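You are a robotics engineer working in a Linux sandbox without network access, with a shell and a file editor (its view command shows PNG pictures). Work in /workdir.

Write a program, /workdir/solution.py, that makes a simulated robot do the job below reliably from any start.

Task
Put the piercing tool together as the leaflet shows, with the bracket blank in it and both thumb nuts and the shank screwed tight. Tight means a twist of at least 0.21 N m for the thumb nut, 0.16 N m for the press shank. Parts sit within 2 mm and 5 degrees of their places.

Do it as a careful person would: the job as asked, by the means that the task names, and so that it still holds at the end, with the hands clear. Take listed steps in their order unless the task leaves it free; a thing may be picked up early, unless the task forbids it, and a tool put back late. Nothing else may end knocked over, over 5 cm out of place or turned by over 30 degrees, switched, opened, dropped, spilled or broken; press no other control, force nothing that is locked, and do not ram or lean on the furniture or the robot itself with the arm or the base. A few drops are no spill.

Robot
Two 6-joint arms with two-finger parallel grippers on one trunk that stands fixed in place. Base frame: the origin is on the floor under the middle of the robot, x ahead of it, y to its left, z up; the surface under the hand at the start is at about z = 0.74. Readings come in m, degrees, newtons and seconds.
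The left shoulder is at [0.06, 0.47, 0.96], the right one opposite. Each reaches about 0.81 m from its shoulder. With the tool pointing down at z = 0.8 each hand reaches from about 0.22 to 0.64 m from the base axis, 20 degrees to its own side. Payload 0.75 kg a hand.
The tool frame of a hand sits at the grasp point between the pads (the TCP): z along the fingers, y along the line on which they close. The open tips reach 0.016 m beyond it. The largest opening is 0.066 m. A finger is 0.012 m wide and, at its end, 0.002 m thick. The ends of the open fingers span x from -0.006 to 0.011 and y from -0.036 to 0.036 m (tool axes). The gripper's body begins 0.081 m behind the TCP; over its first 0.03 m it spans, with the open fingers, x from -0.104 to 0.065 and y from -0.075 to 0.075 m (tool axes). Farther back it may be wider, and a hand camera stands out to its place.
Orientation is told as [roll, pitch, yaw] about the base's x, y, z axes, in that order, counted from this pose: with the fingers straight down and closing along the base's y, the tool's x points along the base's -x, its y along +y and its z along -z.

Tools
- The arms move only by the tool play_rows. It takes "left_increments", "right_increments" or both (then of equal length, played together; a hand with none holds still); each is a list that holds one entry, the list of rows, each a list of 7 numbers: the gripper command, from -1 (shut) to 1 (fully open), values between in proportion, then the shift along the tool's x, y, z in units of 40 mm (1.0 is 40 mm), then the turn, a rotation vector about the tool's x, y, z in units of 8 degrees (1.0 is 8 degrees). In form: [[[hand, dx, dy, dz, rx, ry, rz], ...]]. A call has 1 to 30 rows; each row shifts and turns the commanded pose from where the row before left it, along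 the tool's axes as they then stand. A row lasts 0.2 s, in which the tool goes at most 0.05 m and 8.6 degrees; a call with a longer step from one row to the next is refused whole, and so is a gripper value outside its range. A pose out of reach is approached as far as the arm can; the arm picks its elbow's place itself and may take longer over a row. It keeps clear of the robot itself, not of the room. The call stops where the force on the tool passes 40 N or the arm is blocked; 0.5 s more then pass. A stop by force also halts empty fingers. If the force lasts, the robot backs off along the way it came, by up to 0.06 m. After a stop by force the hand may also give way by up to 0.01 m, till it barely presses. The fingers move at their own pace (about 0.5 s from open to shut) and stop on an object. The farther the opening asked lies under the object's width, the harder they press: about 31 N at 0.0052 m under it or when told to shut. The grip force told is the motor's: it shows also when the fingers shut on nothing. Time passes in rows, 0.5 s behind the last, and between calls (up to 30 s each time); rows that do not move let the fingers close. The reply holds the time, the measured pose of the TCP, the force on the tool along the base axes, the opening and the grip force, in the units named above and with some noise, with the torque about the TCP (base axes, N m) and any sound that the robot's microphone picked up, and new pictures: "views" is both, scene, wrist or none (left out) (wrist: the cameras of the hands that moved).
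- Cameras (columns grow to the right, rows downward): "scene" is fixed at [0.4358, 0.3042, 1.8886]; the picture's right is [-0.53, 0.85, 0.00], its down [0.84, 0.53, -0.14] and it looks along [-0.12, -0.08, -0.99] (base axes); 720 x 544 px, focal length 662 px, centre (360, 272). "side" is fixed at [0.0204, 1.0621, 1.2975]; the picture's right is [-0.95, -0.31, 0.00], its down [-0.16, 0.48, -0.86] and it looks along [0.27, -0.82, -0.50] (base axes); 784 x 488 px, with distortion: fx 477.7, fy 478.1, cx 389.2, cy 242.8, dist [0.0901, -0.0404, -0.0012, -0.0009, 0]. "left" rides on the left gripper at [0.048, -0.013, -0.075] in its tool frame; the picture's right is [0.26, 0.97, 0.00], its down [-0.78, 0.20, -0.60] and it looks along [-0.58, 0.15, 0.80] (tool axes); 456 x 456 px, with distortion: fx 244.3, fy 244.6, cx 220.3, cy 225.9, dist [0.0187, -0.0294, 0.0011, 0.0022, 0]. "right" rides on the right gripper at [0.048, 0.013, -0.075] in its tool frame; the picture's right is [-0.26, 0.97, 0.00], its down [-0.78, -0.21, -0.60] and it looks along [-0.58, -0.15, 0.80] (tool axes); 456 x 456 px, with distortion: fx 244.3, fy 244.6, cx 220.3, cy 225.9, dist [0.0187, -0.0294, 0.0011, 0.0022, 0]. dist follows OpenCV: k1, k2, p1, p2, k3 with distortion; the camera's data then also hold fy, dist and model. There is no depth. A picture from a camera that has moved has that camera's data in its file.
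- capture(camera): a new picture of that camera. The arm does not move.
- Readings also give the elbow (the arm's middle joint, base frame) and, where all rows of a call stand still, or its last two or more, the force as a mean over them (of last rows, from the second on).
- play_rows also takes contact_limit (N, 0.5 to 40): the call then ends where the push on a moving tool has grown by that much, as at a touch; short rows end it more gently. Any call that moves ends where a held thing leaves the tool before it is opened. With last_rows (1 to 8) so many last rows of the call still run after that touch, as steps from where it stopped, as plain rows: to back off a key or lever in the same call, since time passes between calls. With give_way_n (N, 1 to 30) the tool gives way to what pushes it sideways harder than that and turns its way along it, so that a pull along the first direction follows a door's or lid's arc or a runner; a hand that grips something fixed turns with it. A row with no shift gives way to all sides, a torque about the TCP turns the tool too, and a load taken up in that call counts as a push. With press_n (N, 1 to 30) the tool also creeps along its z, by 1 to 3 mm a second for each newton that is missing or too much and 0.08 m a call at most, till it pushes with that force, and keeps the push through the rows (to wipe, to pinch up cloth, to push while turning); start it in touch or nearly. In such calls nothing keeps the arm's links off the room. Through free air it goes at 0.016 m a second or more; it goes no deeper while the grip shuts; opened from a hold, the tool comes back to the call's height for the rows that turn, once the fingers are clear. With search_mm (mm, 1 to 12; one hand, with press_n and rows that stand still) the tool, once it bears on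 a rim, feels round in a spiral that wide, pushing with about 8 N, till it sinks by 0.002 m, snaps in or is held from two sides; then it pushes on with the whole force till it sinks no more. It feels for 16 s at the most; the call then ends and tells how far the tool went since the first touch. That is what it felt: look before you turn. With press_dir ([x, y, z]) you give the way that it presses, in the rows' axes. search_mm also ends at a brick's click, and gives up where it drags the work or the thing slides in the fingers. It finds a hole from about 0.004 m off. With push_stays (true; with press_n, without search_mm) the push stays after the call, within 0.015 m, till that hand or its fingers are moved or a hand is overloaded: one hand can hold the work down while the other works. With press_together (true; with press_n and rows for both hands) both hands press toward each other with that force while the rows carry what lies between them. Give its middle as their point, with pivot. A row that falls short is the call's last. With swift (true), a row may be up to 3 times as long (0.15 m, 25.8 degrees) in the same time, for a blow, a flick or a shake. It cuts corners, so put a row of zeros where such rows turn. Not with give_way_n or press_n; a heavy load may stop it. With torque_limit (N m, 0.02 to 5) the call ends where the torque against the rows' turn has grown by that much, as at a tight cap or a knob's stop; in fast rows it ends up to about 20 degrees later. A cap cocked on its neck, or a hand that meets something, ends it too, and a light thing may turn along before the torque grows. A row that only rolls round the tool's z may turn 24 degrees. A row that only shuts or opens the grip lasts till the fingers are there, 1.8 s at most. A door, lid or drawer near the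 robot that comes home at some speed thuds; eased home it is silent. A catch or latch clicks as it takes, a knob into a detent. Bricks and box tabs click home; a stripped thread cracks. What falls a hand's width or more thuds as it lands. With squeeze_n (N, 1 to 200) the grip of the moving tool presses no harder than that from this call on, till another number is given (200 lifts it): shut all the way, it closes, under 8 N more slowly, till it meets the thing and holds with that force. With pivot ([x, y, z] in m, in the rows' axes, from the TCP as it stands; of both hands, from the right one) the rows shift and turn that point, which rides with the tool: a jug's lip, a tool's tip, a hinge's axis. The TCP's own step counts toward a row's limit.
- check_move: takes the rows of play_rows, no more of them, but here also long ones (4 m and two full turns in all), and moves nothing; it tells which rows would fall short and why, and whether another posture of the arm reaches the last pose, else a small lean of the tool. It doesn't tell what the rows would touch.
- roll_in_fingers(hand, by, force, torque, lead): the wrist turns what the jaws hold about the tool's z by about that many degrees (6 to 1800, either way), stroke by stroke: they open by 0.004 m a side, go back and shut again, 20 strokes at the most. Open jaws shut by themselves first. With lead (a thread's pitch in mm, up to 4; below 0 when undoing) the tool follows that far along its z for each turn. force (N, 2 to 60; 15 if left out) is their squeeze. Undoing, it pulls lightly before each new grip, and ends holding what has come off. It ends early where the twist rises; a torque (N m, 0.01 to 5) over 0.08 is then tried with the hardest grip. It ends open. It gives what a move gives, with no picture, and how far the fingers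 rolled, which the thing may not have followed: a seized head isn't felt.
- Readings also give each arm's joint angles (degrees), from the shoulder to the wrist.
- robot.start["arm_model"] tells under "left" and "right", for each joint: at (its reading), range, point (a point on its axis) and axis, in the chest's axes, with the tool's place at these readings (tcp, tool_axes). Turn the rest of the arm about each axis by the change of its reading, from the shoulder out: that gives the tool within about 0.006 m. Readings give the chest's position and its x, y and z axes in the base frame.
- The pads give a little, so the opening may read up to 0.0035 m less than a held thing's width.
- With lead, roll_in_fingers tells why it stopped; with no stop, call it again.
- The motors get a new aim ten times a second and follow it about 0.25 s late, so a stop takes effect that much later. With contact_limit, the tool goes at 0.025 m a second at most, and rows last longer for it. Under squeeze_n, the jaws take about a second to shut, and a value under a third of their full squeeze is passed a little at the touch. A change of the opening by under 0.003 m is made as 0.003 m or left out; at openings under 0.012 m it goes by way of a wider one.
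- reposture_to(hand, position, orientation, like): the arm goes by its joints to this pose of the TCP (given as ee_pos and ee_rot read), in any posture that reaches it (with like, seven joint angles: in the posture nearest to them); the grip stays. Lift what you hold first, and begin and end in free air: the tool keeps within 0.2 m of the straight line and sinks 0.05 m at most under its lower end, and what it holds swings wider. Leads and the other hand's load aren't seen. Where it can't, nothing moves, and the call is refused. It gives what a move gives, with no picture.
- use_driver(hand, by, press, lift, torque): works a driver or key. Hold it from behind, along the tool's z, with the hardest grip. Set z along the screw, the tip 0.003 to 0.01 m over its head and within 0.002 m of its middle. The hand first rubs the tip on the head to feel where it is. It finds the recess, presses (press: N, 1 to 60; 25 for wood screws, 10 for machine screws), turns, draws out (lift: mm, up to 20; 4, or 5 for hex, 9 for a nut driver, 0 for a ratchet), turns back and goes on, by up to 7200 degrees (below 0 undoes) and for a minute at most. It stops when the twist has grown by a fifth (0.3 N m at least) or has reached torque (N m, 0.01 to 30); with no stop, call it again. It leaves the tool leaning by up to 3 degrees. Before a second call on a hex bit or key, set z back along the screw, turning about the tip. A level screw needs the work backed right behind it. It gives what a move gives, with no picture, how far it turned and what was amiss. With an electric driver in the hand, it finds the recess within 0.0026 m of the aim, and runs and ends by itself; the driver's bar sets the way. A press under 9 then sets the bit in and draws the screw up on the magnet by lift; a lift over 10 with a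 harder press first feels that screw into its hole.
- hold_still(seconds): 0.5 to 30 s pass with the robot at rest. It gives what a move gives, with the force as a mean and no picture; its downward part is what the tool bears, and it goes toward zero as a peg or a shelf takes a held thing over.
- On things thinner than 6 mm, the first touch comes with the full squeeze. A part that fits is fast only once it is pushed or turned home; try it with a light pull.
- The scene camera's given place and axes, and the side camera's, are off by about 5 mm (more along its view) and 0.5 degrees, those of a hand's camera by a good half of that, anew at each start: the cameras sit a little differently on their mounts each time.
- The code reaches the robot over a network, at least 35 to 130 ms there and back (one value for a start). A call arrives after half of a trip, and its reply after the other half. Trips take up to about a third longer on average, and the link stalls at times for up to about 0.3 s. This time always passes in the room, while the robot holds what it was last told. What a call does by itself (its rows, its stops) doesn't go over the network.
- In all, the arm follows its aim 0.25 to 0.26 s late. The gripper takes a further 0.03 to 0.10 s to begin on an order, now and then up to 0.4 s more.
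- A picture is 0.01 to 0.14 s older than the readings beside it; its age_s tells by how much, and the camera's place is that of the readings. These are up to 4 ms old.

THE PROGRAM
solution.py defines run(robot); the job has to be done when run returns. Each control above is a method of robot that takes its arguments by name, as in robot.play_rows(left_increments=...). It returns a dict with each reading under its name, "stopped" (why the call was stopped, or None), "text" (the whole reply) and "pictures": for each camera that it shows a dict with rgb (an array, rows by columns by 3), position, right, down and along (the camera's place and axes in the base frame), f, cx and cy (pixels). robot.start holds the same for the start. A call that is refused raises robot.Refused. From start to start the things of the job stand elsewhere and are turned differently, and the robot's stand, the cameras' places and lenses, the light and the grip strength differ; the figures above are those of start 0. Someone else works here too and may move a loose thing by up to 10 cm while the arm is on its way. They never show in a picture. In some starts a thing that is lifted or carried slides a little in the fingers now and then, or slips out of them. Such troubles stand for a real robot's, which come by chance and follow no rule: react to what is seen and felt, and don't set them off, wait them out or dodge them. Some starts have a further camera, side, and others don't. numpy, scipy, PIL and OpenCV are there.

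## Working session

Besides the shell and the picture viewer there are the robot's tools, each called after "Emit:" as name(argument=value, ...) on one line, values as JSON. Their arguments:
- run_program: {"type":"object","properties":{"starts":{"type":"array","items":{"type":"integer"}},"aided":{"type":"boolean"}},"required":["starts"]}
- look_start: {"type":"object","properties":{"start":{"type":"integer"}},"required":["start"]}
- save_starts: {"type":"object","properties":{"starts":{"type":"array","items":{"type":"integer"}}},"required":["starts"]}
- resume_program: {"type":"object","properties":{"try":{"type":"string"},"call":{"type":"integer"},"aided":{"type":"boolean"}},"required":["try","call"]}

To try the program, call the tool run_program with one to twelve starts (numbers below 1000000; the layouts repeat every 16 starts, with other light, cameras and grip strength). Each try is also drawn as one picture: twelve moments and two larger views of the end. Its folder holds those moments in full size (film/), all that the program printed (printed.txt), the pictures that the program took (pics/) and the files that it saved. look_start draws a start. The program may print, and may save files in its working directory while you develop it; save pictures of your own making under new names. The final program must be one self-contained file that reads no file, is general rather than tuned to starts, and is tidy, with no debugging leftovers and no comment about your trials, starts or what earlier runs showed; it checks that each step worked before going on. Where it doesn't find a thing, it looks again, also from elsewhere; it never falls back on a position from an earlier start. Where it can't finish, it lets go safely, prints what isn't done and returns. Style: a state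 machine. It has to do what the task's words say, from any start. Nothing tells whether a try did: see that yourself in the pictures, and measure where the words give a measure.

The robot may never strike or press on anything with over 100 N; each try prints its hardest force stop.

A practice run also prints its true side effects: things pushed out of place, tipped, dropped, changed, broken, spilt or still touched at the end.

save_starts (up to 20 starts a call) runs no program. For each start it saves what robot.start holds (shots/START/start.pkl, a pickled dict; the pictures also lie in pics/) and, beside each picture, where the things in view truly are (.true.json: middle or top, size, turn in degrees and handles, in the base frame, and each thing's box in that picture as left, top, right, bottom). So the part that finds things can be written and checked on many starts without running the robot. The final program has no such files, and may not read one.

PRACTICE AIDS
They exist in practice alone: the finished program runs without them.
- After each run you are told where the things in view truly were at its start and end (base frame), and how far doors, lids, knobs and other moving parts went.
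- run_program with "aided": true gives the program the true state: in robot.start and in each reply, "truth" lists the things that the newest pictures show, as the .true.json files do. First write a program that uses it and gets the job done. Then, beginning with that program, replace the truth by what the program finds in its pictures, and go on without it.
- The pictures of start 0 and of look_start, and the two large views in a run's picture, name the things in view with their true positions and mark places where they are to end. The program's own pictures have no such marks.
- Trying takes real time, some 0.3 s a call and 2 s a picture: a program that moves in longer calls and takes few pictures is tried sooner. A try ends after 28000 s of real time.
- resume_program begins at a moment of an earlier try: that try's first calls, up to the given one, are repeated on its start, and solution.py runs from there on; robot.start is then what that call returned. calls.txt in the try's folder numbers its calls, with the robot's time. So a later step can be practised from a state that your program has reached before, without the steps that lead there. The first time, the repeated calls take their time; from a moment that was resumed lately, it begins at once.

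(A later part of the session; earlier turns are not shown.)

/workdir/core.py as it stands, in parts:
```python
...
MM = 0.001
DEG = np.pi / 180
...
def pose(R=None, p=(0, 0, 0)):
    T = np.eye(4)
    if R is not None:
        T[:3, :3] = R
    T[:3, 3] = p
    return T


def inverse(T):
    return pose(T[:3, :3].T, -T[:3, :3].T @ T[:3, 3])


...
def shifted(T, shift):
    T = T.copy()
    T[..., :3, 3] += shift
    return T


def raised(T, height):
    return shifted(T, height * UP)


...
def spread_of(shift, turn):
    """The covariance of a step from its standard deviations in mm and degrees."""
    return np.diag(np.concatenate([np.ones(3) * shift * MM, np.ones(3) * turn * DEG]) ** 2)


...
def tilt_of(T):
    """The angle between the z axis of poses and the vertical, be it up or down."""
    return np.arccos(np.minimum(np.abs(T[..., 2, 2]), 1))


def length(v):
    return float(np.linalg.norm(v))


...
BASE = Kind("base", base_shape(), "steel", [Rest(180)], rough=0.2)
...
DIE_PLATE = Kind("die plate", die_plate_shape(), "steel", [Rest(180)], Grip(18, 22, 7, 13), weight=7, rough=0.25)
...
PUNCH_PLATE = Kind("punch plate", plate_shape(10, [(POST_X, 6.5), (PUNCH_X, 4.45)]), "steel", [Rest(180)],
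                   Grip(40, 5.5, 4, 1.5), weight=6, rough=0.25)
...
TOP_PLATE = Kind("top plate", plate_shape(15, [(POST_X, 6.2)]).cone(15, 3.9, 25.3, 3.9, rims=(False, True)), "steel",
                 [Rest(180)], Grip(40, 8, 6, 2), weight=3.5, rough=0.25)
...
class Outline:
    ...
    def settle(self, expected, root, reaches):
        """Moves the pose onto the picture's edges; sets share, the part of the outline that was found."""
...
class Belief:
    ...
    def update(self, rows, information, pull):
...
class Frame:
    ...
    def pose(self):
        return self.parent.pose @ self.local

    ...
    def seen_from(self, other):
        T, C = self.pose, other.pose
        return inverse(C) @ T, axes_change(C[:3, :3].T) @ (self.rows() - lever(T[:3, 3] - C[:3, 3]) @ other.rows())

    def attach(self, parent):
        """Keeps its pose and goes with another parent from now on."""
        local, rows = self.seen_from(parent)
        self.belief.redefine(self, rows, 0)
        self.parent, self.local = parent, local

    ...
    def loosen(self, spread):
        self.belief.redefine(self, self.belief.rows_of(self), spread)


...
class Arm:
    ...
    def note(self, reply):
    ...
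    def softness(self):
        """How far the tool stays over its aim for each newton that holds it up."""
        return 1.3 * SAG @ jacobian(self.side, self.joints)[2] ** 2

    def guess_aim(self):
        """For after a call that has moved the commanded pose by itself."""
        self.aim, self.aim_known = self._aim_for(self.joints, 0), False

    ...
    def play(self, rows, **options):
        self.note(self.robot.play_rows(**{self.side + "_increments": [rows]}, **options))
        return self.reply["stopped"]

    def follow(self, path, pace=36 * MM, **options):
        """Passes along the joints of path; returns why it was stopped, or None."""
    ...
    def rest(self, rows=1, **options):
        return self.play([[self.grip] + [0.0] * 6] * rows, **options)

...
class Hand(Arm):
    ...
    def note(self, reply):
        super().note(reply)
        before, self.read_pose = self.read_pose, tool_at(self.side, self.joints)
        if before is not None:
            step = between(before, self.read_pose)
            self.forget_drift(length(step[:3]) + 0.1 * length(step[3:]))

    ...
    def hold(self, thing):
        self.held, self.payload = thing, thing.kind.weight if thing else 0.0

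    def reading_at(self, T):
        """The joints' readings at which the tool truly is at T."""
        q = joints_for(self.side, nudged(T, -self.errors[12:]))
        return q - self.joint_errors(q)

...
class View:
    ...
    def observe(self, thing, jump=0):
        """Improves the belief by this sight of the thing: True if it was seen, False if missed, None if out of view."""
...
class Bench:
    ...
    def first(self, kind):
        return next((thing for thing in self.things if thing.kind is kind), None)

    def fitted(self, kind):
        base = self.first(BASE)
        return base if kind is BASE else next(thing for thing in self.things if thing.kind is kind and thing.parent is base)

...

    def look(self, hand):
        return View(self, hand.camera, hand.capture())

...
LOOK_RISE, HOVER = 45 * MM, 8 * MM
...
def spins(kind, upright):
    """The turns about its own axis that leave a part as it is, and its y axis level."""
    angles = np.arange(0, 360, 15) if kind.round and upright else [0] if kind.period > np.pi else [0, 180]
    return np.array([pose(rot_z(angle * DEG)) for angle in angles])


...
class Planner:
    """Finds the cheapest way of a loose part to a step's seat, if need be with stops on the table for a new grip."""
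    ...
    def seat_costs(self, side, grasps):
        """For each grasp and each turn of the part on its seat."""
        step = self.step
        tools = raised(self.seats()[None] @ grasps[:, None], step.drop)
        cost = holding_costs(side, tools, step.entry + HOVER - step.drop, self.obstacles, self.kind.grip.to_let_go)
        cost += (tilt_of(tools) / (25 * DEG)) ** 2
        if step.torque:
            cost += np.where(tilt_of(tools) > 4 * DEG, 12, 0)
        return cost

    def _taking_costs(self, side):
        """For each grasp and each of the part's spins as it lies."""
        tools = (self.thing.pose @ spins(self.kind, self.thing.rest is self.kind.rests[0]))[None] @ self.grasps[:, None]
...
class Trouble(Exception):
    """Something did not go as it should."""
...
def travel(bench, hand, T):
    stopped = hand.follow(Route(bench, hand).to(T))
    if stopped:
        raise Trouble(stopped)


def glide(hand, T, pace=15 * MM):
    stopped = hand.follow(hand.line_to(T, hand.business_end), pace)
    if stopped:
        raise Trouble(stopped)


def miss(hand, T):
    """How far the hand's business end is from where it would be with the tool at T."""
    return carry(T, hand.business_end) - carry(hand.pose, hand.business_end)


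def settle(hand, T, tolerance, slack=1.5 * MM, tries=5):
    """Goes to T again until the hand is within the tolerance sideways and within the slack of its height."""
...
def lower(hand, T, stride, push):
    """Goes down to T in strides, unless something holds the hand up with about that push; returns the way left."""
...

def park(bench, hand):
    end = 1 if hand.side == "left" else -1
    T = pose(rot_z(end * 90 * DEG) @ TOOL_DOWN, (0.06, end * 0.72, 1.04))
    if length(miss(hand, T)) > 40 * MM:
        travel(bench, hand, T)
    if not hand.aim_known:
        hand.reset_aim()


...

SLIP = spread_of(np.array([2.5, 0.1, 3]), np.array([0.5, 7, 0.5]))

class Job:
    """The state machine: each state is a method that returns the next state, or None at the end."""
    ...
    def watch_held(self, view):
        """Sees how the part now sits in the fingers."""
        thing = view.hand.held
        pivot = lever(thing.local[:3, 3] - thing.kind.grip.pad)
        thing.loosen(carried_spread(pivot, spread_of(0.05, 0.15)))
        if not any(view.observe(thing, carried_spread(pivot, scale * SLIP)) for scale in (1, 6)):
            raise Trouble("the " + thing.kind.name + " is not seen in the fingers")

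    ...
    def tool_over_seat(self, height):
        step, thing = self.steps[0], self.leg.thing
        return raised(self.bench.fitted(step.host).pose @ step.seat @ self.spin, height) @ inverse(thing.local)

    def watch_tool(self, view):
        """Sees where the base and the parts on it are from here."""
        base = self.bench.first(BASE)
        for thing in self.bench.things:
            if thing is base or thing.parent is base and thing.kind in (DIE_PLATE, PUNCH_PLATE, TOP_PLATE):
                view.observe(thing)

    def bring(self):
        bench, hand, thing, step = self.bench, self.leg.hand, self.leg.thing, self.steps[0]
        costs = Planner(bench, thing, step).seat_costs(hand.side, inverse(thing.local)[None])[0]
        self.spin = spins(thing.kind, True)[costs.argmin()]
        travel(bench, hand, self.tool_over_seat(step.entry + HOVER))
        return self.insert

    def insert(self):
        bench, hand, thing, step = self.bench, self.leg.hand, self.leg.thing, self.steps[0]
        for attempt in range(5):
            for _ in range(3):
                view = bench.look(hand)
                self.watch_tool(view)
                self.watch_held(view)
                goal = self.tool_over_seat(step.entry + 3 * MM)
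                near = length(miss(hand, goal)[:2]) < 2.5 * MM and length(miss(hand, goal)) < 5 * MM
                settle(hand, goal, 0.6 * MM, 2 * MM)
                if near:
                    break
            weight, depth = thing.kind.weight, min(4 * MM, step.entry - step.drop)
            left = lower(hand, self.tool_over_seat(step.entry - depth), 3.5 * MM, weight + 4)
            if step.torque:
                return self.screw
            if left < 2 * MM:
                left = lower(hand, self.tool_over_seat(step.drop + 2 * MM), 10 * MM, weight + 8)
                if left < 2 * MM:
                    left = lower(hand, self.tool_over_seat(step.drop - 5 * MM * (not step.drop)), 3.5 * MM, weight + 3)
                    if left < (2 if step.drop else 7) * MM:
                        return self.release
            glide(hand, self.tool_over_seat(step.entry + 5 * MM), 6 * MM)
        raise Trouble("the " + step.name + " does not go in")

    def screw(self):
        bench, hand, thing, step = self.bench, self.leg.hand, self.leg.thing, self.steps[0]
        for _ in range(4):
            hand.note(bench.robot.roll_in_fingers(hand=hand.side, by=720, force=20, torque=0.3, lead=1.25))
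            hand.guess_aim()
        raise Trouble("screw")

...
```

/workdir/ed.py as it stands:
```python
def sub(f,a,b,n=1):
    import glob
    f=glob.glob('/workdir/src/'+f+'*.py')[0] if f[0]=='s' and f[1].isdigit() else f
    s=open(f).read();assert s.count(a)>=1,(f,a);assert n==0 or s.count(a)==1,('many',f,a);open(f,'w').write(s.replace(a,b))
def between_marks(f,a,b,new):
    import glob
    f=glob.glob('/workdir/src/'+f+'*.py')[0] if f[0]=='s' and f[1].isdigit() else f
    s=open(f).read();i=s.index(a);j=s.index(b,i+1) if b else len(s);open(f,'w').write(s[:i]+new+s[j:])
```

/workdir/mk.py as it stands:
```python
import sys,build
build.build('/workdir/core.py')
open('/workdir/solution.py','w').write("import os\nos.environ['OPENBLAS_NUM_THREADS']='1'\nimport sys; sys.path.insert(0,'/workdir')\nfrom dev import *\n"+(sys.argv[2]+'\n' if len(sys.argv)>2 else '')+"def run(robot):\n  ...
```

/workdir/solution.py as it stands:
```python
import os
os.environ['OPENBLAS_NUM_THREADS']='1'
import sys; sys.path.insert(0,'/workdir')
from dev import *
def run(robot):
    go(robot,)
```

```bash
cd /workdir && python - <<'E'
from ed import *
sub('s70','''def park(bench, hand):''','''def feel_for_hole(hand, push):
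    """Lets the arm seek round the rim on which the held part has landed."""
    hand.rest(press_n=push, search_mm=3, press_dir=(-hand.pose[2, :3]).tolist())
    hand.guess_aim()


def park(bench, hand):''')
sub('s80','''            if step.torque:
                return self.screw
''','''            if step.torque:
                return self.screw
            if left > 2 * MM:
                feel_for_hole(hand, weight + 8)
                left = -miss(hand, self.tool_over_seat(step.entry - depth))[2]
''')
E
python mk.py "resume='/workdir/runs/011_start0/w/c121_insert.pk',until=lambda j,n:j.steps[0].kind is SPACER"
```

```text
(no output)
```

Emit:
resume_program(try="011_start0", call=121)

```text
start 0: the program ran to its end; ended at 371 s after 65 calls; force stops 0; side effects: none; picture: runs/012_start0/film.png
truly, at the start (base frame, m): die plate middle [0.278, 0.358, 0.759], turned -97.0 degrees; bracket blank middle [0.284, 0.63, 0.75], turned 57.0 degrees; punch plate middle [0.507, 0.517, 0.745], turned 135.0 degrees; top plate middle [0.487, -0.025, 0.753], turned 98.0 degrees; die bush middle [0.469, 0.119, 0.747], turned 13.0 degrees; brass spacer middle [0.205, 0.263, 0.75], turned -64.0 degrees; die spring middle [0.226, 0.194, 0.759], turned -12.0 degrees; piercing punch middle [0.392, -0.214, 0.745], turned -134.0 degrees; die bush middle [0.378, 0.321, 0.747], turned 148.0 degrees; brass spacer middle [0.458, 0.281, 0.75], turned 44.0 degrees; die spring middle [0.215, 0.401, 0.759], turned -71.0 degrees; piercing punch middle [0.327, -0.165, 0.745], turned 175.0 degrees; thumb nut middle [0.301, -0.044, 0.747], turned 138.0 degrees; thumb nut middle [0.294, -0.249, 0.747], turned -115.0 degrees; press shank middle [0.284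, 0.074, 0.753], turned 13.0 degrees; leaflet middle [0.613, 0.202, 0.883], turned -89.0 degrees
truly, at the end (base frame, m): die plate middle [0.386, 0.154, 0.777], turned 90.0 degrees; bracket blank middle [0.385, 0.155, 0.782], turned -90.0 degrees; punch plate middle [0.507, 0.517, 0.745], turned 135.0 degrees; top plate middle [0.487, -0.025, 0.753], turned 98.0 degrees; die bush middle [0.386, 0.114, 0.765], turned 87.0 degrees; brass spacer middle [0.205, 0.263, 0.75], turned -64.0 degrees; die spring middle [0.226, 0.194, 0.759], turned -12.0 degrees; piercing punch middle [0.392, -0.214, 0.745], turned -134.0 degrees; die bush middle [0.385, 0.196, 0.765], turned -88.0 degrees; brass spacer middle [0.458, 0.281, 0.75], turned 44.0 degrees; die spring middle [0.215, 0.401, 0.759], turned -71.0 degrees; piercing punch middle [0.327, -0.165, 0.745], turned 175.0 degrees; thumb nut middle [0.301, -0.044, 0.747], turned 138.0 degrees; thumb nut middle [0.294, -0.249, 0.747], turned -115.0 degrees; press shank middle [0.284, 0.074, 0.753], turned 13.0 degrees; leaflet middle [0.613, 0.202, 0.883], turned -89.0 degrees
end choose brass spacer on the right calls 186 t 371 cpu 4
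```

```bash
cd /workdir && cut -c1-260 runs/012_start0/log.txt | head -50; sed -n 122,140p runs/012_start0/calls.txt
```

```text
[121 0s] STATE insert die bush on the left cpu 1
[122 273s]    see122 base True 0.84 n949 d0.9 [-0.2 -0.5 -0.4 -0.1 -0.   0. ]
[122 273s]    see122 die plate True 0.81 n1727 d5.0 [-0.5  0.4  0.3  0.1  0.6 -0.2]
[122 273s]    see122 die bush True 0.68 n138 d0.3 [ 0.4  0.1 -0.6 -0.  -0.3 -0. ]
[123 274s]    move l 5.8 off [-0.3  0.7 -0.9  0.1  0.1 -0.1] F [-0.6  0.7  0.4] b [ 0.  -0.3  0.6 -0.   0.1  0. ] 
[124 275s]    move l 1.2 off [ 0.5 -0.6  0.2 -0.1 -0.1 -0. ] F [-2.1  1.5 -0.2] b [ 0.  -0.3  0.5 -0.   0.1  0. ] 
[125 276s]    move l 0.8 off [ 0.6 -0.7  0.3 -0.2 -0.1 -0. ] F [ 0.5  0.1 -0.4] b [ 0.  -0.3  0.5 -0.1  0.   0.1] 
[126 276s]    move l 0.9 off [-0.4  0.6  0.   0.1  0.1 -0.1] F [-1.4 -0.2 -1. ] b [ 0.  -0.3  0.5 -0.1  0.1  0.1] 
[127 277s]    move l 0.7 off [-0.4  0.6  0.1  0.2  0.1 -0.1] F [-1.1  1.2 -1.6] b [ 0.  -0.3  0.5 -0.   0.2  0.1] 
[128 278s]    see128 base True 0.81 n1010 d1.0 [ 0.4  0.1  0.1 -0.  -0.1  0.1]
[128 278s]    see128 die plate True 0.78 n1768 d3.8 [-0.3  0.2  0.3 -0.1  0.4 -0.1]
[128 278s]    see128 die bush True 0.69 n118 d0.2 [-0.3 -0.   0.3 -0.  -0.4 -0. ]
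[129 279s]    move l 0.6 off [-0.4  0.4 -0.   0.1  0.1 -0.1] F [-0.3  0.3 -0.4] b [ 0.  -0.3  0.5  0.   0.2  0.1] 
[130 280s]    move l 0.6 off [-0.3  0.3  0.1  0.1  0.1  0.2] F [-0.9  0.1 -0.4] b [ 0.  -0.3  0.5  0.   0.3  0. ] 
[131 281s]    move l 3.5 off [ 0.5 -0.7 -1.  -0.1 -0.   0.3] F [-0.5 -0.5  0.8] b [ 0.  -0.2  0.4  0.   0.2 -0.1] 
[132 282s]    move l 2.6 off [ 0.6 -0.6  2.1 -0.1 -0.   0.3] F [-4.6  3.9  7.8] b [ 0.  -0.4  0.3  0.   0.4 -0.1] 
[133 284s]    move l 3.7 off [ 1.  -0.9  3.6 -0.   0.   0.2] F [-2.6  3.4 13. ] b [ 0.  -0.5  0.2  0.   0.5 -0.1] 
[134 300s]    reply play_rows ['the left tool went since the first touch: [0.0006, -0.0003, -0.0003]']
[135 301s]    move l 2.4 off [ 1.1 -0.9  1.6 -0.3 -0.5  0.6] F [ 2.5  1.3 11.5] b [-0.1 -0.5  0.6  0.1  0.1 -0.3] 
[136 302s]    move l 3.3 off [ 1.1 -1.   2.8 -0.2 -0.5  0.8] F [-2.1  5.8 16.2] b [-0.1 -0.6  0.5  0.2  0.2 -0.4] 
[137 303s]    move l 4.6 off [ 1.3 -1.1  4.2 -0.4 -0.4  0.9] F [-2.5  5.4 18.6] b [ 0.  -0.7  0.4  0.   0.3 -0.3] 
[138 304s]    move l 5.9 off [ 1.5 -1.5  5.1 -0.6 -0.5  0.9] F [-1.4  5.9 18.2] b [ 0.  -0.8  0.5  0.   0.3 -0.3] 
[139 306s]    move l 3.3 off [ 1.4 -1.5  2.2 -0.5 -0.5  0.9] F [ 0.2  4.2 16.6] b [-0.  -0.5  0.5 -0.   0.1 -0.3] 
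[140 307s]    move l 4.3 off [ 1.4 -1.6  3.7 -0.3 -0.6  1.1] F [-2.2  6.3 17.2] b [-0.1 -0.6  0.4  0.1  0.2 -0.5] 
[141 308s]    move l 8.6 off [-2.4 -1.5 -6.   0.3  0.2  1.1] F [ 3.2 -2.8 -2.6] b [-0.3  0.2  0.6  0.2  0.1 -0.6] 
[142 309s]    see142 base True 0.86 n904 d0.9 [ 0.1 -0.1 -0.1 -0.1 -0.1 -0. ]
[142 309s]    see142 die plate True 0.83 n1828 d4.0 [-0.2 -0.2  0.3  0.   0.5 -0.1]
[142 309s]    see142 die bush True 0.66 n116 d0.8 JUMP [-0.6  0.1 -1.2  0.2  1.4 -0. ]
[143 310s]    move l 4.3 off [-3.9 -0.5 -2.6  0.   0.1  0.2] F [-2.2  2.4 -0.9] b [-0.6  0.2  1.   0.1 -0.1 -0.8] 
[144 311s]    move l 4.5 off [-2.1 -0.9 -1.9 -0.1  0.2  0.2] F [-3.5  2.6  0.3] b [-0.8  0.3  1.1  0.1 -0.2 -0.9] 
[145 312s]    move l 2.8 off [ 0.5 -0.6 -0.2 -0.  -0.1  0.2] F [-0.5  0.5 -1.1] b [-0.8  0.4  1.1  0.1 -0.3 -1. ] 
[146 312s]    move l 0.7 off [ 1.  -0.8 -0.1 -0.2 -0.3  0.1] F [ 2.  -0.1 -0.4] b [-0.8  0.4  1.1  0.1 -0.4 -1. ] 
[147 313s]    move l 1.5 off [ 0.2 -0.2 -0.2  0.1  0.   0.1] F [ 2.7 -3.2 -2.1] b [-0.8  0.5  1.   0.1 -0.4 -1.1] 
[148 314s]    see148 base True 0.86 n947 d0.9 [ 0.  -0.  -0.3  0.  -0.1 -0. ]
[148 314s]    see148 die plate True 0.76 n1822 d3.7 [-0.2 -0.7  0.2 -0.   0.3 -0. ]
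[148 314s]    see148 die bush True 0.68 n117 d0.3 [ 0.3 -0.1 -0.6  0.1 -0.1  0. ]
[149 316s]    move l 3.5 off [-1.1 -0.  -0.  -0.1  0.3  0.1] F [-2.1  1.3  0.6] b [-0.8  0.5  1.  -0.  -0.3 -1.1] 
[150 317s]    move l 3.6 off [-1.2 -0.1  1.9 -0.1  0.3  0.1] F [-2.6  3.2  5.2] b [-0.8  0.3  1.   0.  -0.2 -1.1] 
[151 318s]    move l 3.6 off [-0.6  0.7 -0.3  0.   0.4  0.1] F [-1.3  2.   2.1] b [-0.7  0.5  0.9  0.  -0.3 -1.1] 
[151 318s] STATE release die bush on the left cpu 2
[152 319s]    grip l 23.0 -> 22.5 0.1 
[153 320s]    move l 18.0 off [-0.5 -1.  -0.8 -0.1  0.2  0.1] F [-0.3  0.4 -2.3] b [-0.8  0.6  0.9  0.  -0.4 -1.1] 
[153 320s] STATE check die bush on the left cpu 2
[154 322s]    move l 50.7 off [ 0.4 -1.1  0.6 -0.2  0.2 -0.1] F [-0.1  0.4 -1.8] b [-0.8  0.7  0.7 -0.1 -0.3 -1. ] 
[155 323s]    see155 base True 0.89 n995 d1.0 [ 0.4  0.4  0.1 -0.  -0.2 -0.1]
[155 323s]    see155 die plate True 0.83 n1469 d1.6 [-0.1 -0.1  0.1  0.1  0.2 -0. ]
[155 323s]    see155 die bush True 0.77 n93 d1.2 [ 0.3 -0.5 -1.4 -1.3 -2.9  0. ]
[155 323s] STATE choose bracket blank cpu 2
[156 329s]    move l 641.5 off [-12.   -4.2  11.1   1.9   1.    0.1] F [1.2 2.9 2.1] b [ 0.6 -0.8  0.5  0.2 -0.1 -0.3] 
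[158 330s]    survey158 0.3s +  - 
122 272.8 s play_rows
123 273.9 s play_rows
124 274.8 s play_rows
125 275.6 s play_rows
126 276.5 s play_rows
127 277.3 s play_rows
128 278.1 s play_rows
129 279.2 s play_rows
130 280.1 s play_rows
131 281.3 s play_rows
132 282.3 s play_rows
133 283.6 s play_rows
134 300.4 s play_rows
135 301.3 s play_rows
136 302.1 s play_rows
137 303.2 s play_rows
138 304.2 s play_rows
139 305.5 s play_rows
140 306.9 s play_rows
```

```bash
cd /workdir && python - <<'E'
from ed import *
between_marks('s70','def feel_for_hole','def park','''def feel_for_hole(hand, T, push, radius):
    """Slides the held part round in a spiral about the tool pose T, with a light push on the rim that it has met."""
    bias, start = hand.bias, hand.pose[2, 3]
    T = raised(T, start - T[2, 3] - push * hand.softness())
    shares = np.sqrt(np.linspace(0, 1, 60))
    angles = 2 * np.pi * shares * radius / (0.7 * MM)
    spiral = radius * shares[:, None] * np.stack([np.cos(angles), np.sin(angles), 0 * angles], 1)
    for part in np.array_split(spiral, 3):
        hand.follow([hand.reading_at(shifted(T, shift)) for shift in part], 0.7 * MM)
        hand.bias = bias
        if start - hand.pose[2, 3] > 1.2 * MM:
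            return True
    return False


''')
sub('s80','''                feel_for_hole(hand, weight + 8)
''','''                feel_for_hole(hand, self.tool_over_seat(step.entry), weight + 5, 2.1 * MM)
''')
E
cat > /tmp/x.py <<'E'
def hook(job):
    bench,hand,step=job.bench,job.leg.hand,job.steps[0]
    def look():
        v=bench.look(hand);job.watch_tool(v);job.watch_held(v)
    look()
    for k,(mode,a) in enumerate([(m,a) for a in (0,90,180,270) for m in ('own5','own8','built')]):
        sh=1.3*MM*np.array([np.cos(a*DEG),np.sin(a*DEG),0])
        g=lambda h:shifted(job.tool_over_seat(step.entry+h*MM),sh)
        glide(hand,g(3));settle(hand,g(3),.6*MM,2*MM);look();settle(hand,g(3),.6*MM,2*MM)
        left=lower(hand,g(-4),3.5*MM,4);o0=-miss(hand,job.tool_over_seat(step.entry))*1e3;t0=G.t
        if left>2*MM:
            if mode=='built':
                hand.rest(press_n=8,search_mm=7,press_dir=(-hand.pose[2,:3]).tolist());hand.guess_aim()
            else: feel_for_hole(hand,g(0),int(mode[3]),2.8*MM)
        print(mode,a,'landed',o0,'then',-miss(hand,job.tool_over_seat(step.entry))*1e3,f'{G.t-t0:.0f}s',hand.force)
        glide(hand,raised(hand.pose,9*MM),6*MM)
E
python mk.py "resume='/workdir/runs/011_start0/w/c121_insert.pk',hook=hook,until=lambda j,n:True" "$(cat /tmp/x.py)"
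```

```text
(no output)
```

Emit:
resume_program(try="011_start0", call=121)

```text
start 0: the program ran to its end; ended at 493 s after 128 calls; force stops 0; side effects: ds button2 is still touched; picture: runs/013_start0/film.png
truly, at the start (base frame, m): die plate middle [0.278, 0.358, 0.759], turned -97.0 degrees; bracket blank middle [0.284, 0.63, 0.75], turned 57.0 degrees; punch plate middle [0.507, 0.517, 0.745], turned 135.0 degrees; top plate middle [0.487, -0.025, 0.753], turned 98.0 degrees; die bush middle [0.469, 0.119, 0.747], turned 13.0 degrees; brass spacer middle [0.205, 0.263, 0.75], turned -64.0 degrees; die spring middle [0.226, 0.194, 0.759], turned -12.0 degrees; piercing punch middle [0.392, -0.214, 0.745], turned -134.0 degrees; die bush middle [0.378, 0.321, 0.747], turned 148.0 degrees; brass spacer middle [0.458, 0.281, 0.75], turned 44.0 degrees; die spring middle [0.215, 0.401, 0.759], turned -71.0 degrees; piercing punch middle [0.327, -0.165, 0.745], turned 175.0 degrees; thumb nut middle [0.301, -0.044, 0.747], turned 138.0 degrees; thumb nut middle [0.294, -0.249, 0.747], turned -115.0 degrees; press shank middle [0.284, 0.074, 0.753], turned 13.0 degrees; leaflet middle [0.613, 0.202, 0.883], turned -89.0 degrees
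truly, at the end (base frame, m): die plate middle [0.385, 0.155, 0.777], turned 90.0 degrees; bracket blank middle [0.284, 0.63, 0.75], turned 57.0 degrees; punch plate middle [0.507, 0.517, 0.745], turned 135.0 degrees; top plate middle [0.487, -0.025, 0.753], turned 98.0 degrees; die bush middle [0.386, 0.114, 0.765], turned 87.0 degrees; brass spacer middle [0.205, 0.263, 0.75], turned -64.0 degrees; die spring middle [0.226, 0.194, 0.759], turned -12.0 degrees; piercing punch middle [0.392, -0.214, 0.745], turned -134.0 degrees; die bush middle [0.381, 0.198, 0.778], turned -84.0 degrees; brass spacer middle [0.458, 0.281, 0.75], turned 44.0 degrees; die spring middle [0.215, 0.401, 0.759], turned -71.0 degrees; piercing punch middle [0.327, -0.165, 0.745], turned 175.0 degrees; thumb nut middle [0.301, -0.044, 0.747], turned 138.0 degrees; thumb nut middle [0.294, -0.249, 0.747], turned -115.0 degrees; press shank middle [0.284, 0.074, 0.753], turned 13.0 degrees; leaflet middle [0.613, 0.202, 0.883], turned -89.0 degrees
own5 0 landed [ 1.5 -0.9 -1.5] then [ 4.4 -1.1 -1.4] 17s [0.  0.1 0. ]
own8 0 landed [ 2.  -1.3 -1.3] then [ 3.1 -1.5 -1.4] 18s [-0.9 -0.2  6.5]
built 0 landed [ 0.8 -0.4 -2.1] then [ 0.8 -0.4 -2.1] 0s [-5.4  5.3 12.3]
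own5 90 landed [-0.8  1.1 -4.2] then [-0.8  1.1 -4.2] 0s [-1.1 -0.4  1.5]
own8 90 landed [ 2.   0.3 -1.5] then [ 4.7 -0.8 -1.8] 18s [-1.3 -1.8  7.3]
built 90 landed [-0.2  0.7 -3.8] then [-0.2  0.7 -3.8] 0s [-1.2 -0.2  0.6]
own5 180 landed [-0.6  0.3 -3.8] then [-0.6  0.3 -3.8] 0s [-1.7  0.4  0.3]
own8 180 landed [-0.9  0.5 -5.1] then [-0.9  0.5 -5.1] 0s [-0.6  1.6  0.6]
built 180 landed [-0.7  0.2 -6.1] then [-0.7  0.2 -6.1] 0s [-1.6  0.4  0.9]
own5 270 landed [ 0.  -1.4 -1.3] then [ 2.8 -1.2 -1.2] 16s [-1.4  0.1  1.6]
own8 270 landed [ 1.3 -1.3 -1.5] then [ 4.6 -1.5 -1.7] 19s [0.3 2.  5.9]
built 270 landed [ 0.7 -1.4 -1.7] then [-0.4  0.7 -4.5] 17s [ 3.7 -1.5  7.1]
end insert die bush on the left calls 249 t 493 cpu 4
```

```bash
cd /workdir && python - <<'E'
from ed import *
between_marks('s70','def feel_for_hole','def park','''def likeliest_hole(misses):
    """Where to aim next, as a shift from the believed seat, when the part has met the rim at those shifts."""
    grid = np.arange(-3, 3.01, 0.25) * MM
    shifts = np.stack(np.meshgrid(grid, grid, [0]), -1).reshape(-1, 3)
    chance = (1 + (shifts ** 2).sum(1) / (1.2 * MM) ** 2) ** -2
    for missed in misses:
        chance *= 1 - 0.7 * np.exp(-((shifts - missed)[:, :2] ** 2).sum(1) / (0.8 * MM) ** 2)
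    return shifts[chance.argmax()]


''')
between_marks('s80','    def watch_tool','    def screw','''    def watch_tool(self, view):
        """Sees where the base and the plates on it are from here; the plates have some play."""
        base = self.bench.first(BASE)
        view.observe(base)
        for thing in self.bench.things:
            if thing.parent is base and thing.kind in (DIE_PLATE, PUNCH_PLATE, TOP_PLATE):
                thing.loosen(PLATE_PLAY)
                view.observe(thing)

    def bring(self):
        bench, hand, thing, step = self.bench, self.leg.hand, self.leg.thing, self.steps[0]
        costs = Planner(bench, thing, step).seat_costs(hand.side, inverse(thing.local)[None])[0]
        self.spin, self.misses = spins(thing.kind, True)[costs.argmin()], []
        travel(bench, hand, self.tool_over_seat(step.entry + HOVER))
        return self.line_up

    def line_up(self):
        hand, step = self.leg.hand, self.steps[0]
        if len(self.misses) >= 14:
            raise Trouble("the " + step.name + " does not go in")
        self.shift = likeliest_hole(self.misses)
        for _ in range(3):
            view = self.bench.look(hand)
            self.watch_tool(view)
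            self.watch_held(view)
            goal = shifted(self.tool_over_seat(step.entry + 3 * MM), self.shift)
            near = length(miss(hand, goal)[:2]) < 2.5 * MM and length(miss(hand, goal)) < 5 * MM
            settle(hand, goal, 0.5 * MM, 2 * MM)
            if near:
                break
        return self.insert

    def insert(self):
        hand, thing, step = self.leg.hand, self.leg.thing, self.steps[0]
        weight, depth = thing.kind.weight, min(5 * MM, step.entry - step.drop)
        left = lower(hand, shifted(self.tool_over_seat(step.entry - depth), self.shift), 3 * MM, weight + 4)
        if step.torque:
            return self.screw
        if left < 2 * MM:
            left = lower(hand, self.tool_over_seat(step.drop + 2 * MM), 10 * MM, weight + 8)
            if left < 2 * MM:
                left = lower(hand, self.tool_over_seat(step.drop - 5 * MM * (not step.drop)), 3.5 * MM, weight + 3)
                if left < (2 if step.drop else 7) * MM:
                    return self.release
        landed = -miss(hand, self.tool_over_seat(step.entry))
        if abs(landed[2]) < 3 * MM:
            self.bench.note_touch(thing, self.bench.fitted(step.host), landed[2] + 0.5 * MM)
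        self.misses.append(landed)
        glide(hand, raised(hand.pose, max(0, -landed[2]) + 4 * MM), 6 * MM)
        return self.line_up

''')
sub('s80','''SLIP = spread_of''','''PLATE_PLAY = spread_of(np.array([0.25, 0.25, 0.03]), np.array([0.03, 0.03, 0.2]))
SLIP = spread_of''')
sub('s60','''    def look(self, hand):''','''    def note_touch(self, thing, host, gap):
        """The held thing is felt to rest on the host, though it was believed to be gap over it."""
        information = np.array([[1 / (0.5 * MM) ** 2]])
        self.belief.update(thing.seen_from(host)[1][2:3], information, -gap * information[0])

    def look(self, hand):''')
E
grep -n STATE runs/011_start15/log.txt | tail -12
cat > /tmp/x.py <<'E'
def hook(job):
    job.steps=job.steps[2:]
E
python mk.py "resume='/workdir/runs/011_start15/w/c'+CK+'_choose.pk',hook=hook" "$(cat /tmp/x.py)"; grep -n -A12 "STATE choose piercing" runs/011_start15/log.txt | cut -c1-200 | head -30
```

```text
480:[357 579s] STATE choose punch plate cpu 31
484:[359 585s] STATE pick punch plate cpu 32
495:[369 600s] STATE lift punch plate cpu 32
498:[371 602s] STATE bring punch plate cpu 32
500:[373 610s] STATE insert punch plate cpu 33
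524:[394 634s] STATE release punch plate cpu 33
527:[396 637s] STATE check punch plate cpu 33
533:[398 642s] STATE choose piercing punch on the right cpu 34
538:[400 648s] STATE pick piercing punch on the right cpu 37
554:[413 669s] STATE lift piercing punch on the right cpu 37
557:[415 671s] STATE bring piercing punch on the right cpu 38
559:[416 676s] STATE insert piercing punch on the right cpu 38
533:[398 642s] STATE choose piercing punch on the right cpu 34
534-[399 648s]    move l 714.9 off [ 2.8 -3.5 -1.2 -0.1 -0.1  0.1] F [0.7 2.6 1.7] b [-0.4  0.   0.1  0.1  0.   0.1] 
535-[400 648s]    survey400 0.3s +  - 
536-[400 648s]    plan punch/(375,-228,75) 0.6s right lean -50 cost 9.5 stop None
537-[400 648s]    plan punch/(252,-30,-158) 2.0s left lean 90 cost 10.5 stop (1, array([325., 130., 240.]))
538-[400 648s] STATE pick piercing punch on the right cpu 37
539-[401 652s]    grip r 66.0 -> 66.1 0.1 
540-[402 658s]    move r 654.0 off [-0.6 -3.7  0.4  0.   0.2 -0.6] F [-3.  -3.2  1.5] b [-0.  -0.5  0.5  0.   0.   0.1] 
541-[403 659s]    see403 piercing punch True 0.52 n238 d1.0 [-2.6  0.3 -1.1 -0.1  0.1 -1.1]
542-[403 659s]    see403 top plate True 0.90 n581 d4.1 [-2.9 -0.6 -2.7 -0.2 -0.2 -1. ]
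543-[403 659s]    see403 wooden block True 0.85 n781 d1.2 [-0.8 -1.4  0.8  0.4  0.  -0.2]
544-[404 660s]    grip r 23.0 -> 23.2 0.1 
545-[405 662s]    move r 28.2 off [ 1.1 -0.2 -0.2 -0.1  0.1  0.3] F [-1.4 -3.3  1.6] b [-0.  -0.4  0.3 -0.   0.1  0. ] 
```

```bash
cd /workdir && cat > /tmp/x.py <<'E'
def screw(self):
    bench, hand, thing, step = self.bench, self.leg.hand, self.leg.thing, self.steps[0]
    seat=lambda:bench.fitted(step.host).pose@step.seat
    log('NUT at',(thing.pose[:3,3]-seat()[:3,3])*1e3,'tilt',tilt_of(hand.pose)/DEG)
    for k in range(7):
        hand.note(bench.robot.roll_in_fingers(hand=hand.side, by=720, force=20, torque=0.3, lead=1.25))
        hand.guess_aim()
        if k==0: thing.attach(bench.first(BASE));hand.hold(None)
        thing.loosen(spread_of(np.array([1,1,2]),1))
        v=bench.look(hand);self.watch_tool(v);v.observe(thing)
        log('NUT at',(thing.pose[:3,3]-seat()[:3,3])*1e3,'hand',(hand.pose[:3,3]-seat()[:3,3])*1e3,hand.joints/DEG,hand.force,hand.opening)
    raise Trouble('screw')
Job.screw=screw
def hook(job):
    job.steps=job.steps[2:]
E
python mk.py "resume='/workdir/runs/011_start15/w/c398_choose.pk',hook=hook" "$(cat /tmp/x.py)"
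```

```text
(no output)
```

Emit:
resume_program(try="011_start15", call=398)

```text
start 15: the program ran to its end; ended at 1058 s after 140 calls; force stops 0; side effects: none; picture: runs/014_start15/film.png
truly, at the start (base frame, m): die plate middle [0.445, 0.282, 0.759], turned -14.0 degrees; bracket blank middle [0.314, 0.532, 0.75], turned -51.0 degrees; punch plate middle [0.53, 0.516, 0.745], turned -120.0 degrees; top plate middle [0.501, -0.291, 0.753], turned -124.0 degrees; die bush middle [0.353, 0.111, 0.747], turned 179.0 degrees; brass spacer middle [0.341, 0.317, 0.75], turned -116.0 degrees; die spring middle [0.575, 0.33, 0.759], turned 171.0 degrees; piercing punch middle [0.25, -0.028, 0.745], turned -68.0 degrees; die bush middle [0.364, 0.424, 0.747], turned 49.0 degrees; brass spacer middle [0.341, 0.197, 0.75], turned 128.0 degrees; die spring middle [0.248, 0.11, 0.759], turned 63.0 degrees; piercing punch middle [0.374, -0.226, 0.745], turned 165.0 degrees; thumb nut middle [0.696, -0.215, 0.747], turned 99.0 degrees; thumb nut middle [0.262, -0.242, 0.747], turned -81.0 degrees; press shank middle [0.345, -0.349, 0.753], turned -155.0 degrees; leaflet middle [0.613, 0.045, 0.883], turned -90.0 degrees
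truly, at the end (base frame, m): die plate middle [0.435, 0.105, 0.777], turned 90.0 degrees; bracket blank middle [0.435, 0.105, 0.782], turned -90.0 degrees; punch plate middle [0.435, 0.104, 0.821], turned 90.0 degrees; top plate middle [0.436, 0.106, 0.839], turned -90.0 degrees; die bush middle [0.435, 0.064, 0.765], turned 88.0 degrees; brass spacer middle [0.435, 0.188, 0.768], turned 4.0 degrees; die spring middle [0.435, 0.02, 0.797], turned 141.0 degrees; piercing punch middle [0.25, -0.028, 0.745], turned -68.0 degrees; die bush middle [0.436, 0.146, 0.765], turned 150.0 degrees; brass spacer middle [0.435, 0.021, 0.768], turned 172.0 degrees; die spring middle [0.436, 0.189, 0.797], turned 82.0 degrees; piercing punch middle [0.374, -0.226, 0.745], turned 165.0 degrees; thumb nut middle [0.696, -0.215, 0.747], turned 99.0 degrees; thumb nut middle [0.435, 0.021, 0.853], turned 90.0 degrees; press shank middle [0.345, -0.349, 0.753], turned -155.0 degrees; leaflet middle [0.613, 0.045, 0.883], turned -90.0 degrees
EXC Trouble('screw') File "solution.py", line 16, in screw
end screw thumb nut on the right calls 538 t 1058 cpu 11
```

```bash
cd /workdir && grep -v "   move\|see.* base\|see.* die plate\|see.* punch plate" runs/014_start15/log.txt | cut -c1-330 | tail -75
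```

```text
[464 745s] STATE check top plate cpu 5
[466 749s]    see466 top plate True 0.91 n858 d3.9 [ 0.7 -0.6 -1.1 -0.   0.6  0. ]
[466 749s]    see466 top plate True 0.89 n951 d0.3 [-0.1 -0.2 -0.4  0.2  0.7  0.1]
[466 749s] STATE choose thumb nut on the right cpu 5
[468 756s]    survey468 0.2s +  - 
[468 756s]    plan nut(264,-244) 0.4s right lean 6 cost 5.1 stop (0, array([259.,  42.,   0.]))
[468 756s] STATE pick thumb nut on the right cpu 6
[469 758s]    grip r 66.0 -> 65.8 0.1 
[471 764s]    see471 thumb nut True 0.75 n302 d1.9 [-2.7  0.2  1.2 -0.  -0.  -0. ]
[471 764s]    see471 piercing punch True 0.63 n183 d1.5 [-2.7  0.6 -0.3 -0.1  0.   3.9]
[472 765s]    grip r 38.4 -> 38.6 0.1 
[479 771s]    see479 thumb nut True 0.73 n410 d1.5 [ 0.3  0.6 -0.1  0.1 -0.4  0. ]
[481 773s]    grip r 0.0 -> 28.6 21.1 
[481 773s] STATE lift thumb nut on the right cpu 7
[483 776s]    see483 thumb nut True 0.73 n323 d2.1 JUMP [-2.9 -0.6  1.9  0.5 -5.1  0.1]
[483 776s] STATE set_down thumb nut on the right cpu 7
[485 779s]    see485 thumb nut True 0.71 n331 d0.8 [-0.1 -0.2  0.1  0.2 -0.2  0.1]
[490 785s]    grip r 34.4 -> 35.8 1.7 
[491 786s] STATE choose thumb nut on the right cpu 7
[494 795s]    survey494 0.3s +  - 
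[494 795s]    plan nut(260,41) 0.0s left lean 3 cost 1.0 stop None
[494 795s] STATE pick thumb nut on the right cpu 8
[495 797s]    grip l 66.0 -> 65.8 0.0 
[498 805s]    see498 thumb nut True 0.64 n318 d0.6 [-1.4  1.1  0.2 -0.1 -0.  -0. ]
[498 805s]    see498 piercing punch True 0.52 n339 d1.9 [ 1.   0.8 -0.   0.1 -0.1  0.4]
[499 806s]    grip l 38.4 -> 38.9 0.0 
[504 811s]    see504 thumb nut True 0.63 n437 d1.5 [ 0.3  0.6  0.6 -0.1  0.3  0. ]
[507 814s]    grip l 0.0 -> 27.7 21.4 
[507 814s] STATE lift thumb nut on the right cpu 9
[509 817s]    see509 thumb nut True 0.66 n341 d1.4 [-1.  -0.5 -1.4  0.5  1.7  0. ]
[509 817s] STATE bring thumb nut on the right cpu 9
[511 824s] STATE line_up thumb nut on the right cpu 9
[512 825s]    see512 top plate True 0.79 n396 d2.5 [-1.2  0.  -0.2  0.  -0.1  0.1]
[512 825s]    see512 thumb nut True 0.61 n346 d0.7 [ 0.2 -0.1 -0.4  0.5  0.9  0. ]
[515 828s]    see515 top plate True 0.74 n436 d1.2 [-0.5  0.  -0.  -0.  -0.  -0.1]
[515 828s]    see515 thumb nut True 0.63 n328 d1.4 JUMP [-2.   0.3  1.8 -0.3 -2.5 -0. ]
[520 832s] STATE insert thumb nut on the right cpu 10
[524 836s] STATE screw thumb nut on the right cpu 10
[524 836s] NUT at [-1.3  1.1  8.1] tilt 2.6185517174533697
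[525 902s]    reply roll_in_fingers ['fingers rolled: 122.0', 'strokes: 4']
[526 903s]    see526 top plate True 0.66 n183 d1.4 [ 0.   0.6 -0.2 -0.  -0.   0.1]
[526 903s]    see526 thumb nut True 0.59 n315 d3.4 [-0.1 -0.3  6.9 -0.3  0.4  0. ]
[526 903s] NUT at [-1.4  0.8  4.3] hand [ 0.  -0.4 16.4] [-49.   56.5  37.   -1.   86.9 167.3] [ 4.5 -4.4  1.8] 0.0252
[527 928s]    reply roll_in_fingers ['fingers rolled: 34.0', 'strokes: 3', 'stopped: the arm has no room for the strokes']
[528 928s]    see528 top plate True 0.73 n195 d2.3 [ 0.5  0.4 -0.7 -0.  -0.1 -0.3]
[528 928s]    see528 thumb nut True 0.63 n389 d1.4 [ 0.4 -0.4  0.8 -1.4  0.2  0. ]
[528 928s] NUT at [-1.   0.5  5. ] hand [-1.4  1.4 21.1] [-49.   56.1  36.9  -1.1  87.9 173.2] [ 3.6 -4.5  4.7] 0.0291
[529 975s]    reply roll_in_fingers ['fingers rolled: 362.0', 'strokes: 6', 'stopped: the arm has no room for the strokes']
[530 976s]    see530 top plate True 0.75 n173 d2.2 [-0.9 -0.5  0.1  0.  -0.1 -0. ]
[530 976s]    see530 thumb nut True 0.66 n362 d1.8 [ 0.7 -0.4 -0.6 -1.2 -1.2 -0.1]
[530 976s] NUT at [-0.4  0.2  4.4] hand [ 0.8 -0.1 18.3] [-48.7  57.8  34.   -1.7  89.1 157.3] [-3.1  3.2  1. ] 0.0277
[531 1048s]    reply roll_in_fingers ['fingers rolled: 91.0', 'strokes: 3', 'stopped: the grip shut on nothing']
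[532 1049s]    see532 top plate True 0.84 n505 d3.2 [ 0.4  1.4  0.2  0.  -0.1  0.2]
[532 1049s]    see532 thumb nut True 0.75 n223 d4.2 [-1.4  0.6 -2.6  2.8  3.1 -0.3]
[532 1049s] NUT at [-1.7  1.   1.9] hand [-0.9 -4.9 51.1] [-49.2  60.4  22.7  -1.7  98.  173.1] [-0.2 -0.3 -0.2] 0.0
[533 1051s]    reply roll_in_fingers ['fingers rolled: 0.0', 'strokes: 0', 'stopped: the jaws are shut, and hold nothing']
[534 1052s]    see534 top plate True 0.76 n600 d1.8 [ 0.2  0.5 -0.   0.  -0.2  0.1]
[534 1052s]    see534 thumb nut True 0.85 n214 d1.8 [-0.5  0.4 -0.2  1.5  1.2  0. ]
[534 1052s] NUT at [-2.2  1.4  1.6] hand [-0.9 -5.  51. ] [-49.2  60.4  22.7  -1.7  98.  173.1] [ 1.3 -0.1  0.7] 0.0
[535 1054s]    reply roll_in_fingers ['fingers rolled: 0.0', 'strokes: 0', 'stopped: the jaws are shut, and hold nothing']
[536 1055s]    see536 top plate True 0.75 n681 d2.4 [ 0.2  0.1  0.   0.  -0.3  0. ]
[536 1055s]    see536 thumb nut True 0.86 n212 d0.5 [ 0.1 -0.1  0.4  0.3  0.4  0. ]
[536 1055s] NUT at [-2.1  1.4  2. ] hand [-0.9 -5.  51. ] [-49.2  60.4  22.7  -1.7  98.  173.1] [ 0.1 -0.9  0.7] 0.0
[537 1057s]    reply roll_in_fingers ['fingers rolled: 0.0', 'strokes: 0', 'stopped: the jaws are shut, and hold nothing']
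[538 1058s]    see538 top plate True 0.78 n713 d2.7 [ 0.2  0.   0.1 -0.  -0.4  0. ]
[538 1058s]    see538 thumb nut True 0.87 n213 d0.3 [ 0.   0.1 -0.   0.3 -0.2 -0. ]
[538 1058s] NUT at [-2.   1.5  2. ] hand [-1.  -5.  50.9] [-49.2  60.4  22.7  -1.7  98.  173.1] [ 1.   0.2 -0.6] 0.0
[538 1058s] EXC Traceback (most recent call last):
  File "/workdir/dev.py", line 112, in go
    state=job.advance(state) if hasattr(job,'advance') else state()
                                                            ~~~~~^^
  File "solution.py", line 16, in screw
    raise Trouble('screw')
core.Trouble: screw
```

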